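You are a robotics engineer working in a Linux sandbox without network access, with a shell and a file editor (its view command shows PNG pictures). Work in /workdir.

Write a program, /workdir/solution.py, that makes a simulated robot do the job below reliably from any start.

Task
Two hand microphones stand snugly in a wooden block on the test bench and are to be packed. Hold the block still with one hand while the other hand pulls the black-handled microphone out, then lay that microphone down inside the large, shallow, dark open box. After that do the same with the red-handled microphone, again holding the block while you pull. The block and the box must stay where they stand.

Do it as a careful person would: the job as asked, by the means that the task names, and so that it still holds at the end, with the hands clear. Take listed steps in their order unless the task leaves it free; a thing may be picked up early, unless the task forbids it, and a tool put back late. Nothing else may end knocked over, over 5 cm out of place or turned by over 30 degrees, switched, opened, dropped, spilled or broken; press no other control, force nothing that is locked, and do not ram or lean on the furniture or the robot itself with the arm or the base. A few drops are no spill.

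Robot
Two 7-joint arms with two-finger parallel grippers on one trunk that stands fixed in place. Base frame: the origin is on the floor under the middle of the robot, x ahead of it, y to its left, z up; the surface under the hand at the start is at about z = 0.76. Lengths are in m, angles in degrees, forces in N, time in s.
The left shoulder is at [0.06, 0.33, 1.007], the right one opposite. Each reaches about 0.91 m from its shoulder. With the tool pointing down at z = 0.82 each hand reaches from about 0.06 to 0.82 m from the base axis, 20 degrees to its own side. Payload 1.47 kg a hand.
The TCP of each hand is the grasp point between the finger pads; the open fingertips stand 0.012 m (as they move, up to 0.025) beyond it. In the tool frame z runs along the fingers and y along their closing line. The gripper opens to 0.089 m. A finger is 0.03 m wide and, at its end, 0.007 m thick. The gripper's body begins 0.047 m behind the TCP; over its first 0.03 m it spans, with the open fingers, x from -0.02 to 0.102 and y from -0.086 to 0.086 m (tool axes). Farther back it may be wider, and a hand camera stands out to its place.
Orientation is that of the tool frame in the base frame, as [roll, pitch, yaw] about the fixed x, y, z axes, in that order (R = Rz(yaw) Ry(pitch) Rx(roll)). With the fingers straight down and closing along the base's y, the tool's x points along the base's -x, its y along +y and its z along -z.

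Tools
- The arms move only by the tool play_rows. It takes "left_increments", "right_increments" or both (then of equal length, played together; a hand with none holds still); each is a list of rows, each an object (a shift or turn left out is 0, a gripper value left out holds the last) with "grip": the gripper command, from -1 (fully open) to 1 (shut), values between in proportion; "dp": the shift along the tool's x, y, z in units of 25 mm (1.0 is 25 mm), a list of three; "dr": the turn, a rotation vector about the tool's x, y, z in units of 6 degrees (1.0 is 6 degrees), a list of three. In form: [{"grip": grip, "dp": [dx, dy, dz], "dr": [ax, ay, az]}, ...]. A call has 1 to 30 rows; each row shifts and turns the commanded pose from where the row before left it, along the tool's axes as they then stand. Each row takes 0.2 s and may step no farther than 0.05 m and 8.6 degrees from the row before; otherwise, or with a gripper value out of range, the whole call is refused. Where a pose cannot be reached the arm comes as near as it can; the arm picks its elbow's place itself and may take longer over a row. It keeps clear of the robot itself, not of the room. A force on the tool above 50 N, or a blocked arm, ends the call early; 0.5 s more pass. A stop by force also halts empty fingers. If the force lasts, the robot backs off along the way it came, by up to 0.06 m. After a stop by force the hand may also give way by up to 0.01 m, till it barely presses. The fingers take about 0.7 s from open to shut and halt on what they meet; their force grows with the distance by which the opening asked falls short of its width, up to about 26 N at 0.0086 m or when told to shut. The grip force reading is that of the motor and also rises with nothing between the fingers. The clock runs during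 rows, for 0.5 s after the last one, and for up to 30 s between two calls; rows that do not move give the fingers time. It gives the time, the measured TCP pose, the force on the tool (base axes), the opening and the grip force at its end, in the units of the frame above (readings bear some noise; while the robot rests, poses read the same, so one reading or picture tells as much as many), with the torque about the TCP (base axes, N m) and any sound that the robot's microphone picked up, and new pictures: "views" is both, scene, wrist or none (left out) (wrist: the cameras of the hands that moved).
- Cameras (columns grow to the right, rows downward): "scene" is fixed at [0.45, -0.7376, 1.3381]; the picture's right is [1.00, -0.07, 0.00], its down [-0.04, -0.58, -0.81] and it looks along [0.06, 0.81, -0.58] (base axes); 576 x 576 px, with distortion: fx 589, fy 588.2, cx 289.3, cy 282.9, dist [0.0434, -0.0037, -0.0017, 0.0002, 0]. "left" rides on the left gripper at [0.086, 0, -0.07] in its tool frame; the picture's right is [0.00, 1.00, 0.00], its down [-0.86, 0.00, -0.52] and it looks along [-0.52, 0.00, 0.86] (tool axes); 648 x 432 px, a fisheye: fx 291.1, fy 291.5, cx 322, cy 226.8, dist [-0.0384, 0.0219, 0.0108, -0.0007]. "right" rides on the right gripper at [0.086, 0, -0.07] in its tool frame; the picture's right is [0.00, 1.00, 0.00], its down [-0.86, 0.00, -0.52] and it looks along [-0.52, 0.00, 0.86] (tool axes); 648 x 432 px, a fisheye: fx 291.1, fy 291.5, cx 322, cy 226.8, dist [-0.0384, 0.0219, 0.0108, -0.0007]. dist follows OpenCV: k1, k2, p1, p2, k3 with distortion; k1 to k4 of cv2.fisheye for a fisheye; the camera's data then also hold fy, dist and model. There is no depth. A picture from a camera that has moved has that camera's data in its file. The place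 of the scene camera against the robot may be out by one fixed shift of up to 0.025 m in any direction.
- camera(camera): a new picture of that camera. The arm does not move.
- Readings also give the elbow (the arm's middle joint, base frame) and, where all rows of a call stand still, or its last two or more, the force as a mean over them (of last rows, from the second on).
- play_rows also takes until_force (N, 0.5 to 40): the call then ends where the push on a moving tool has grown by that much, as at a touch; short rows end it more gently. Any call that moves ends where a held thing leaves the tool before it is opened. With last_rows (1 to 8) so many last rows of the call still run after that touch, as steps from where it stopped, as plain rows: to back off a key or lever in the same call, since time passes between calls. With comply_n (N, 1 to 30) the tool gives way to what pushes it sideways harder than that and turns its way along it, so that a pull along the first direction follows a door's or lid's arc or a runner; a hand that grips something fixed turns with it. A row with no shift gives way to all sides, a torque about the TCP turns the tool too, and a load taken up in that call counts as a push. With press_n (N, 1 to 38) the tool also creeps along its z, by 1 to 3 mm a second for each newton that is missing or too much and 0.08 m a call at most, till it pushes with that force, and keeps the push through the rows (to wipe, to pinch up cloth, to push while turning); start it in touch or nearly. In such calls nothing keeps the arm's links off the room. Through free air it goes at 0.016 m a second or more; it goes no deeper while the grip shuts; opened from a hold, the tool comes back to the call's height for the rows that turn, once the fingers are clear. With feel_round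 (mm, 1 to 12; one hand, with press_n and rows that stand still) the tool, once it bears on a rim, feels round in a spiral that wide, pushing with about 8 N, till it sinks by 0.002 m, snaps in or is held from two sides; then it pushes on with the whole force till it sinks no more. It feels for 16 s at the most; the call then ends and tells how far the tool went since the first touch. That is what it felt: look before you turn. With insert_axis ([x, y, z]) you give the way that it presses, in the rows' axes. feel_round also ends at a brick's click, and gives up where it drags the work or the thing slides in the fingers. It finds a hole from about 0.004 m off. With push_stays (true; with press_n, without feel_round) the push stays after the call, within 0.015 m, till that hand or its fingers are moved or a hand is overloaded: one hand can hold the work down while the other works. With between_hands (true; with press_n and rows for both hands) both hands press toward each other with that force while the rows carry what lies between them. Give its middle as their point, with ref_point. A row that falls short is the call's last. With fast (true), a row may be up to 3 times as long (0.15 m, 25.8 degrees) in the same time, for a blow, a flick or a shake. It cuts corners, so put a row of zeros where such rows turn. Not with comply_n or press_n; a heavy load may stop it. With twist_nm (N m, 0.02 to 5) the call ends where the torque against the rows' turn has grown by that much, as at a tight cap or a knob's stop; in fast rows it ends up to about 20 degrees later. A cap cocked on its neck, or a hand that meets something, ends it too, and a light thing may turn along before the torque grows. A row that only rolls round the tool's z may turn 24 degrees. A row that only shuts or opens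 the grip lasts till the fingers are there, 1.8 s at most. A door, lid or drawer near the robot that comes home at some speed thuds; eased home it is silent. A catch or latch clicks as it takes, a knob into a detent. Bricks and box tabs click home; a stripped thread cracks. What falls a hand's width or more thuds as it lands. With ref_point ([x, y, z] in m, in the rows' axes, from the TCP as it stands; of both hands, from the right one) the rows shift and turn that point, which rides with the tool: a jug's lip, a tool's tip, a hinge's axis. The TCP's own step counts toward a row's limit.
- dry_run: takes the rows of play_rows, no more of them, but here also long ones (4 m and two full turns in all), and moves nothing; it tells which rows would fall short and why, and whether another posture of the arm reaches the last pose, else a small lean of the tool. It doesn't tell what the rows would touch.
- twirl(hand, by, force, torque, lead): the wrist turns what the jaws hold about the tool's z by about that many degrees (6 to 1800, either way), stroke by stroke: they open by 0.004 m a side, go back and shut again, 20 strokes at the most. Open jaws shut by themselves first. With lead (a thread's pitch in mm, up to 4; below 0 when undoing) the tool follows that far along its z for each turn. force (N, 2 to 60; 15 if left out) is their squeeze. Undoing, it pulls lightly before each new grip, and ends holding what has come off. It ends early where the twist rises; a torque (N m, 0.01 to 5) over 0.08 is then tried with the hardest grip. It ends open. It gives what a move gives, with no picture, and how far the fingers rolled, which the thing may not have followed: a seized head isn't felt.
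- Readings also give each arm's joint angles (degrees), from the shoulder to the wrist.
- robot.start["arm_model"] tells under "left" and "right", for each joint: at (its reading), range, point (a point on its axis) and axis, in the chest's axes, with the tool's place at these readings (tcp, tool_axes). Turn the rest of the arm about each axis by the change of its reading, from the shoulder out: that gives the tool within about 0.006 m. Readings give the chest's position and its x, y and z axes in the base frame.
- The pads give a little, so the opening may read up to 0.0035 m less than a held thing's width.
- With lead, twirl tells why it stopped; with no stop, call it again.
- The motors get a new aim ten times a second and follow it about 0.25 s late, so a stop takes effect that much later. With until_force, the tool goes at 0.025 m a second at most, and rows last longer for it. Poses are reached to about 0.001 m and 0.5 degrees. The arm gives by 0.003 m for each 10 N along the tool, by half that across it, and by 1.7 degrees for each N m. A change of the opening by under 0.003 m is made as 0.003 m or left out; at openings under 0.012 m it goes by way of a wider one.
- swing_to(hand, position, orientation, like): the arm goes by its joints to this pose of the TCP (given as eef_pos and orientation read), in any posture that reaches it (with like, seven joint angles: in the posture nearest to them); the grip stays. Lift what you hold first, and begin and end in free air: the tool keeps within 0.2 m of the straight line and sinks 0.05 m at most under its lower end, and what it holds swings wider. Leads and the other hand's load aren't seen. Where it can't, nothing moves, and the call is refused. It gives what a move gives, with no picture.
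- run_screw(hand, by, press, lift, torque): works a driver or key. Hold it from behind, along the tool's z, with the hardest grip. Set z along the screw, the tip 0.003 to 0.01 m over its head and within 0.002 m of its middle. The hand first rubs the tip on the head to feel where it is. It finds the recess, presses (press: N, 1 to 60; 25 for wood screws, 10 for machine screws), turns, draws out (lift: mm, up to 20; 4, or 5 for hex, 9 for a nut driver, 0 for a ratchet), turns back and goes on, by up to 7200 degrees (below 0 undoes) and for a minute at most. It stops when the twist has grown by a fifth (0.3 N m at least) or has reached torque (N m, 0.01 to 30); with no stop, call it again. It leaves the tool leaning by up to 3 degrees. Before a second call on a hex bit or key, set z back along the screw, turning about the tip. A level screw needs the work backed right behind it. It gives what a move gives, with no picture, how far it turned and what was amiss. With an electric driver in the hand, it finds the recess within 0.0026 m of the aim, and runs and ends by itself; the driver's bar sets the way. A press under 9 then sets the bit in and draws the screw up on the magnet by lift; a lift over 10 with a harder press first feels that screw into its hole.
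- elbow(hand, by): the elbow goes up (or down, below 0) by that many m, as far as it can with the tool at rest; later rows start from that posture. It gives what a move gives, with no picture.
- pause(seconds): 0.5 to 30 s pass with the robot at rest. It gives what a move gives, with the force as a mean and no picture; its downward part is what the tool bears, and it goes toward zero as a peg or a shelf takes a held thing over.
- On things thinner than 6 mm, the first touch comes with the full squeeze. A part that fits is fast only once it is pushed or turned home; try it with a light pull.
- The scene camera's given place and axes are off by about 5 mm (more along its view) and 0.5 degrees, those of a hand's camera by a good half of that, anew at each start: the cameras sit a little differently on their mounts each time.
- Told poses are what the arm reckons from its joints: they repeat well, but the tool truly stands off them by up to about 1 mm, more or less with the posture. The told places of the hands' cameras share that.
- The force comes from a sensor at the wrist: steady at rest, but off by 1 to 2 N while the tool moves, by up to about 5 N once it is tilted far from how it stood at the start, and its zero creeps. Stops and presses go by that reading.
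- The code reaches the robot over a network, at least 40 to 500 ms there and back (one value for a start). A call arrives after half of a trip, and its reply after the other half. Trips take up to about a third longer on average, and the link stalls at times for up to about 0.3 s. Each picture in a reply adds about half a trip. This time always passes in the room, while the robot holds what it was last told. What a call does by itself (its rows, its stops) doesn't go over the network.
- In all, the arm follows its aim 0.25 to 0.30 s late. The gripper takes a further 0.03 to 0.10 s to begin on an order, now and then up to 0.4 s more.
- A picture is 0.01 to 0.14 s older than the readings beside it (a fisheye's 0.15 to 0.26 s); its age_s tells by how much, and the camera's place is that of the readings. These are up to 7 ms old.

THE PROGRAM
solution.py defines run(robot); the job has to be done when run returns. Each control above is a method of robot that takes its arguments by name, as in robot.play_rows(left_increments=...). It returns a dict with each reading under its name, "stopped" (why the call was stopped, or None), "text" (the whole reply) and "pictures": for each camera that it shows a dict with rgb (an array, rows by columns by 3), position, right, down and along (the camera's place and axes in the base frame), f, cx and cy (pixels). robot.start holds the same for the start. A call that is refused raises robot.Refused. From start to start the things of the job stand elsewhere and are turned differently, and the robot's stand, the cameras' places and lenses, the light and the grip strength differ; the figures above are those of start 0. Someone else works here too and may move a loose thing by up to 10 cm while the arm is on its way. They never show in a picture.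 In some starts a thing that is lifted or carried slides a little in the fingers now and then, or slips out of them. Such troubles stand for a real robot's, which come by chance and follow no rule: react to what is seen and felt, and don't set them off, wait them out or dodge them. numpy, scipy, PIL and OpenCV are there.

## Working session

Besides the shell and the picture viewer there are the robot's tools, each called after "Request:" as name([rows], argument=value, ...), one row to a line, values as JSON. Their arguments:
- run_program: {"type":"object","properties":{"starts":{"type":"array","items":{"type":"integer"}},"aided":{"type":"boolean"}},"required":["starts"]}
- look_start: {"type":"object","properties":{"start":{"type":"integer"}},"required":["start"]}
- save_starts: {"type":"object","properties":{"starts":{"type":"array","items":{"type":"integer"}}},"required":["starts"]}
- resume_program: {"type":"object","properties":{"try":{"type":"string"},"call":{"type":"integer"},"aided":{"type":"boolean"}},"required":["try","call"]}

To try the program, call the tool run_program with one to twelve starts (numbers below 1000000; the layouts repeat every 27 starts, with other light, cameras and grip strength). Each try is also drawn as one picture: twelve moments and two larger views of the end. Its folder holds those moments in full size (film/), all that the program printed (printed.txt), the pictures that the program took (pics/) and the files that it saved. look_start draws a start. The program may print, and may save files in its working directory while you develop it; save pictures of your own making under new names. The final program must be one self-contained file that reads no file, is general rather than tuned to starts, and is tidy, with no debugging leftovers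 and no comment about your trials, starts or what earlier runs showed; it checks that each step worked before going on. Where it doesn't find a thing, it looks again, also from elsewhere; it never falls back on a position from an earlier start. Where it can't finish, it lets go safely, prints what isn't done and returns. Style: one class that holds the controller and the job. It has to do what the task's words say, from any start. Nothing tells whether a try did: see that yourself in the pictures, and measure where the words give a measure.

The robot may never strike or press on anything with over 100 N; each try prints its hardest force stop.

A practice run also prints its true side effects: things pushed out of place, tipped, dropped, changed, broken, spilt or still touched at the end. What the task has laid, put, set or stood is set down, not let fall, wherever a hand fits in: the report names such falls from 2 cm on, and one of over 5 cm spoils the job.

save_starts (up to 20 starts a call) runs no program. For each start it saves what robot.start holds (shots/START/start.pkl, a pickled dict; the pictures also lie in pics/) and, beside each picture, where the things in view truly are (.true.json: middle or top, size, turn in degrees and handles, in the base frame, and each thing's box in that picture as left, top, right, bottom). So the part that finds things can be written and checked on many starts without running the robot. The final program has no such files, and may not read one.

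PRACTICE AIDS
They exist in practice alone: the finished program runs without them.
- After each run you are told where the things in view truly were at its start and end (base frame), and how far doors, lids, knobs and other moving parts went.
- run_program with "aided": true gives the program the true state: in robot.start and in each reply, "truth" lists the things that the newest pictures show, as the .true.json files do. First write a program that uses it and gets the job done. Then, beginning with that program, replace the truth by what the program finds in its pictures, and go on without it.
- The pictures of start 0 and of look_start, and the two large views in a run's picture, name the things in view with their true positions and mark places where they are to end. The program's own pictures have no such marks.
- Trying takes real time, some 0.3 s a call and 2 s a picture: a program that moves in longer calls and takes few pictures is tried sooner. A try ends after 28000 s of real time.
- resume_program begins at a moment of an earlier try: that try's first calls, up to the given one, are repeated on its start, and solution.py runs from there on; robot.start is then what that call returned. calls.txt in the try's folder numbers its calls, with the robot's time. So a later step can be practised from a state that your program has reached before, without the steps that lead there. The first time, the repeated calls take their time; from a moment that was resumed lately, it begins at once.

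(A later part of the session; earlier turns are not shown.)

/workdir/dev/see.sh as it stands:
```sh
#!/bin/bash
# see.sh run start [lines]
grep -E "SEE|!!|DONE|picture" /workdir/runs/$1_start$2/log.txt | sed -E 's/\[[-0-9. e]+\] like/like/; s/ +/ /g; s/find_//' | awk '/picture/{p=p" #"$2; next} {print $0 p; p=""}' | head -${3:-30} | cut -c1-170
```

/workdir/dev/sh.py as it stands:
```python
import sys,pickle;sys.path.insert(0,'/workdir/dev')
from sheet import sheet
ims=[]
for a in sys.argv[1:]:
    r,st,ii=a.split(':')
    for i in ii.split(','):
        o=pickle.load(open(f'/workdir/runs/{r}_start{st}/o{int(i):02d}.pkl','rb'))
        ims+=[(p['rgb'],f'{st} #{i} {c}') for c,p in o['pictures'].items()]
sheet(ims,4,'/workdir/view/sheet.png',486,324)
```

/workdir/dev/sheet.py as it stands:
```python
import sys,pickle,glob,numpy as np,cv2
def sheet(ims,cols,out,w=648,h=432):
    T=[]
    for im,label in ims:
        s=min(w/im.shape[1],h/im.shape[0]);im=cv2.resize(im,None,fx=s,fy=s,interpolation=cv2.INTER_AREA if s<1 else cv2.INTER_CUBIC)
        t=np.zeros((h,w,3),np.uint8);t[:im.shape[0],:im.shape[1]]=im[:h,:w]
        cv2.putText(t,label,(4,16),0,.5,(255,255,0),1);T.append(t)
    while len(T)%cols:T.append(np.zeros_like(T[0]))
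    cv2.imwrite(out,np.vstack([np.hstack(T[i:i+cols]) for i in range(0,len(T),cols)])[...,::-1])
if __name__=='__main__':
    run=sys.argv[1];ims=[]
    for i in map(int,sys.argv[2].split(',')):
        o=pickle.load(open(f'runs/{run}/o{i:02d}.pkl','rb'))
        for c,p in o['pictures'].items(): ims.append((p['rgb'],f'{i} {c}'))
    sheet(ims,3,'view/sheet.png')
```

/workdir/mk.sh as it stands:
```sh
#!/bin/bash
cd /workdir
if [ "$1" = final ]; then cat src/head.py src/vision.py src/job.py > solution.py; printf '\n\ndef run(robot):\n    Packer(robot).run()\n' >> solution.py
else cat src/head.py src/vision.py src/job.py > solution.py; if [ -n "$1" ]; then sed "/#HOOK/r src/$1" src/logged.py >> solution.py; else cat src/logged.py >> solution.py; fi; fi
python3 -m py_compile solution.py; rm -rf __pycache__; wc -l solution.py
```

```bash
cd /workdir; for s in 132 113 93 95 96 97; do echo "== $s"; dev/see.sh 010 $s 200 | sed -n '/DROP/,$p' | grep -v RECOVER | head -9 | cut -c1-110; done
```

```text
== 132
!!DROP red 0.5140232209287795 [0.6686 0.0173 0.9191]
!!PRINT Trouble: dropped on purpose.
 SEE box 3 like 0.99 err 4.5 mm -0.6 deg cpu 1.0  #15 #16 #17
 SEE block ('red',) 3 like 0.03 err 5.3 mm -0.6 deg cpu 1.0 
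 SEE lying red 3 like 0.88 err 3.9 mm -1.1 deg cpu 0.4 
 SEE lying black 3 like 0.61 err 153.8 mm -5.4 deg cpu 0.4 
 SEE lying red 1 like 0.81 err 1.8 mm -0.6 deg cpu 0.1  #18
 SEE lying red 1 like 0.79 err 14.2 mm -0.8 deg cpu 0.1  #19
!!SLID red h [-0.0107 -0.0004 0.0147 -0.0002] [ 0.0172 0.0005 0.006 -0.0092] t 147.2
== 113
!!DROP red 0.7266910416376696 [ 0.5615 -0.0096 0.9094]
!!PRINT Trouble: dropped on purpose.
 SEE box 3 like 0.96 err 3.2 mm 0.8 deg cpu 0.8  #15 #16 #17
 SEE block ('red',) 3 like 0.01 err 3.0 mm -1.1 deg cpu 1.0 
 SEE lying red 3 like 0.75 err 7.3 mm 2.2 deg cpu 0.5 
 SEE lying black 3 like 0.55 err 146.1 mm 7.5 deg cpu 0.5 
 SEE lying red 1 like 0.94 err 3.9 mm 0.3 deg cpu 0.1  #18
 SEE lying red 1 like 0.95 err 1.9 mm 1.2 deg cpu 0.1  #19
!!PRINT Trouble: stopped in row 3 (right hand): the force on the tool changed by as much as was asked; the com
== 93
!!DROP black 0.2270310731408676 [0.6988 0.0319 0.9313]
!!PRINT Trouble: dropped on purpose.
 SEE box 3 like 1.00 err 7.3 mm -0.5 deg cpu 0.8  #6 #7 #8
 SEE block ('black', 'red') 3 like 0.00 err 2.6 mm -0.6 deg cpu 1.4 [0.84]
 SEE block ('red',) 3 like 0.83 err 6.4 mm 4.5 deg cpu 0.9 
 SEE lying black 3 like 0.62 err 211.2 mm 19.1 deg cpu 0.4 
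 SEE lying black 1 like 0.41 err 107.4 mm 18.8 deg cpu 0.1  #9
!!PRINT Trouble: the black microphone is not seen under the hand.
 SEE box 3 like 1.00 err 7.1 mm -0.6 deg cpu 0.8  #10 #11 #12
== 95
!!DROP black 0.7371565881817824 [ 0.5641 -0.1334 0.908 ]
!!PRINT Trouble: dropped on purpose.
 SEE box 3 like 1.00 err 5.6 mm 0.9 deg cpu 0.8  #6 #7 #8
 SEE block ('black', 'red') 3 like 0.05 err 5.6 mm 1.4 deg cpu 1.5 [0.92]
 SEE block ('red',) 3 like 0.91 err 2.2 mm -1.5 deg cpu 0.9 
 SEE lying black 3 like 0.55 err 219.9 mm -4.9 deg cpu 0.4 
 SEE lying black 1 like 0.60 err 43.2 mm -8.4 deg cpu 0.1  #9
 SEE lying black 1 like 0.44 err 49.4 mm -10.6 deg cpu 0.1  #10
!!PRINT Trouble: the black microphone is not seen under the hand.
== 96
!!DROP black 0.7301421799226653 [ 0.6583 -0.0373 0.9085]
!!PRINT Trouble: dropped on purpose.
 SEE box 3 like 1.00 err 5.5 mm 0.1 deg cpu 0.9  #6 #7 #8
 SEE block ('black', 'red') 3 like 0.00 err 2.5 mm -1.1 deg cpu 1.5 [0.87]
 SEE block ('red',) 3 like 0.86 err 2.2 mm 0.1 deg cpu 1.0 
 SEE lying black 3 like 0.82 err 94.2 mm 8.6 deg cpu 0.4 
 SEE lying black 1 like 0.77 err 7.1 mm -2.9 deg cpu 0.1  #9
 SEE lying black 1 like 0.86 err 92.1 mm -5.8 deg cpu 0.1  #10
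!!MOVED flat gift box [ 0.585 -0.085 0.778 -0.119] [ 0.545 -0.057 0.778 -0.139] t 96.3
== 97
!!DROP black 0.5614002575553998 [ 0.6269 -0.0567 0.9168]
!!PRINT Trouble: dropped on purpose.
 SEE box 3 like 0.93 err 1.6 mm 0.4 deg cpu 0.7  #6 #7 #8
 SEE block ('black', 'red') 3 like 0.00 err 3.9 mm -1.5 deg cpu 1.3 [0.86]
 SEE block ('red',) 3 like 0.86 err 3.6 mm -1.1 deg cpu 0.8 
 SEE lying black 3 like 0.60 err 40.5 mm 19.5 deg cpu 0.4 
 SEE lying black 1 like 0.67 err 23.7 mm -9.5 deg cpu 0.1  #9
!!PRINT Trouble: the right hand has no straight way down to its goal.
 SEE box 3 like 0.92 err 2.2 mm 0.3 deg cpu 0.7  #10 #11 #12
```

```bash
cd /workdir; python3 dev/sh.py 010:132:15,16,17,18 010:113:15,16,17,18 010:93:6,7,8 010:95:6,8 010:96:6,8,10 010:97:6,7,8,9
```

```text
(no output)
```

View /workdir/view/sheet.png

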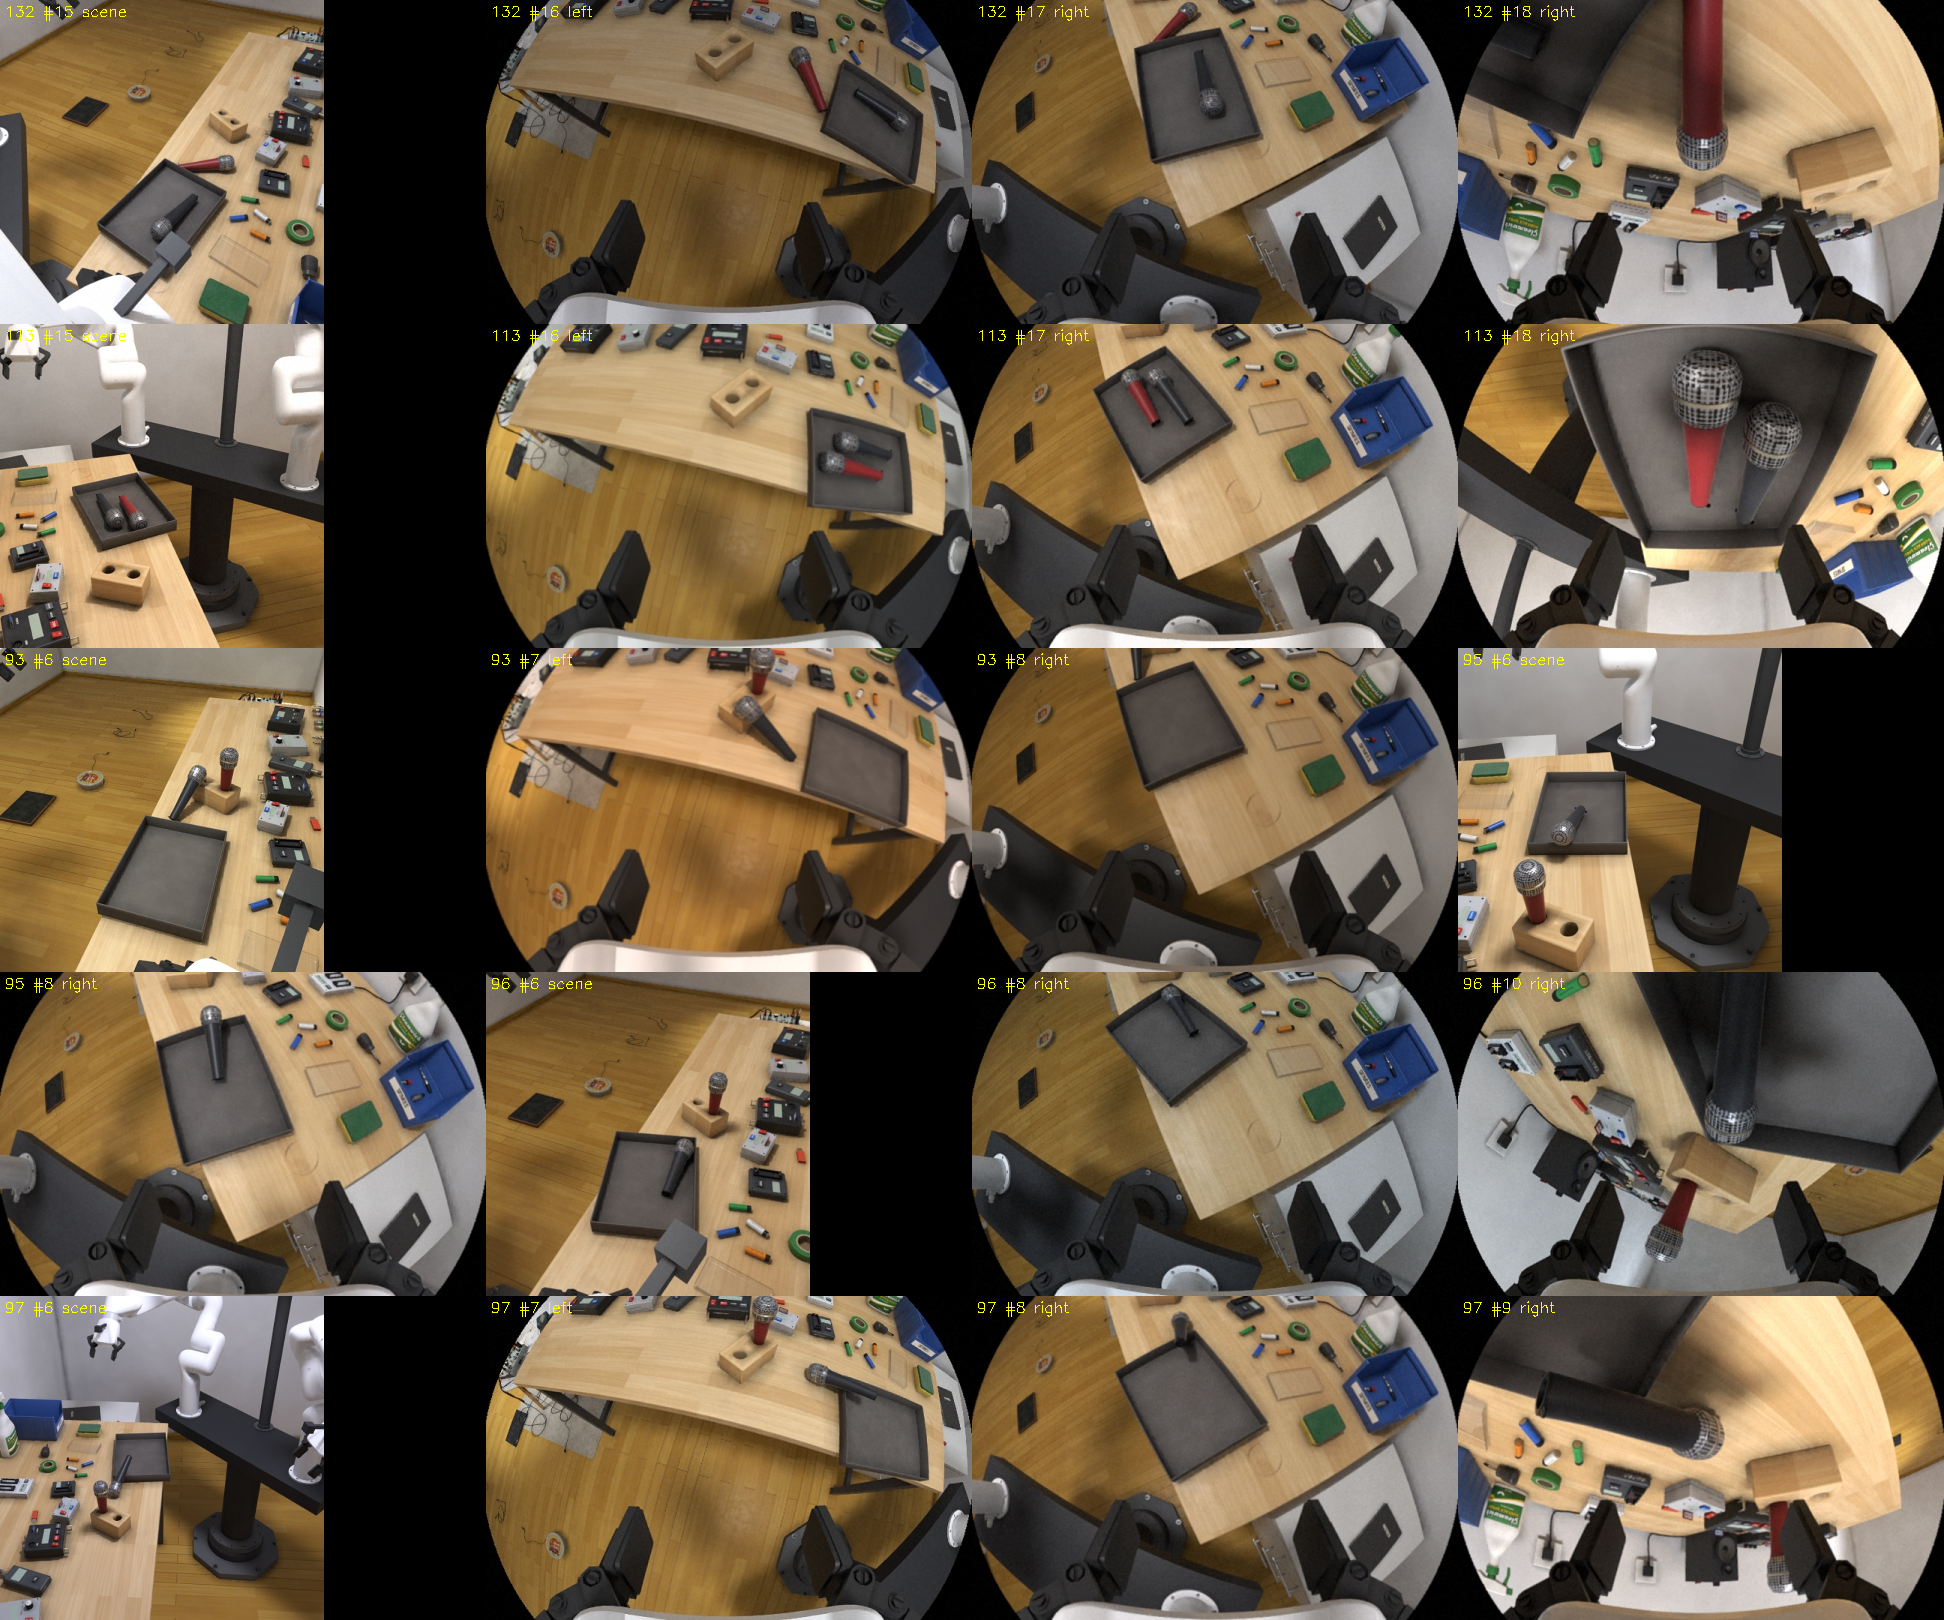

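```bash
cd /workdir; ./mk.sh
```

```text
965 solution.py
```

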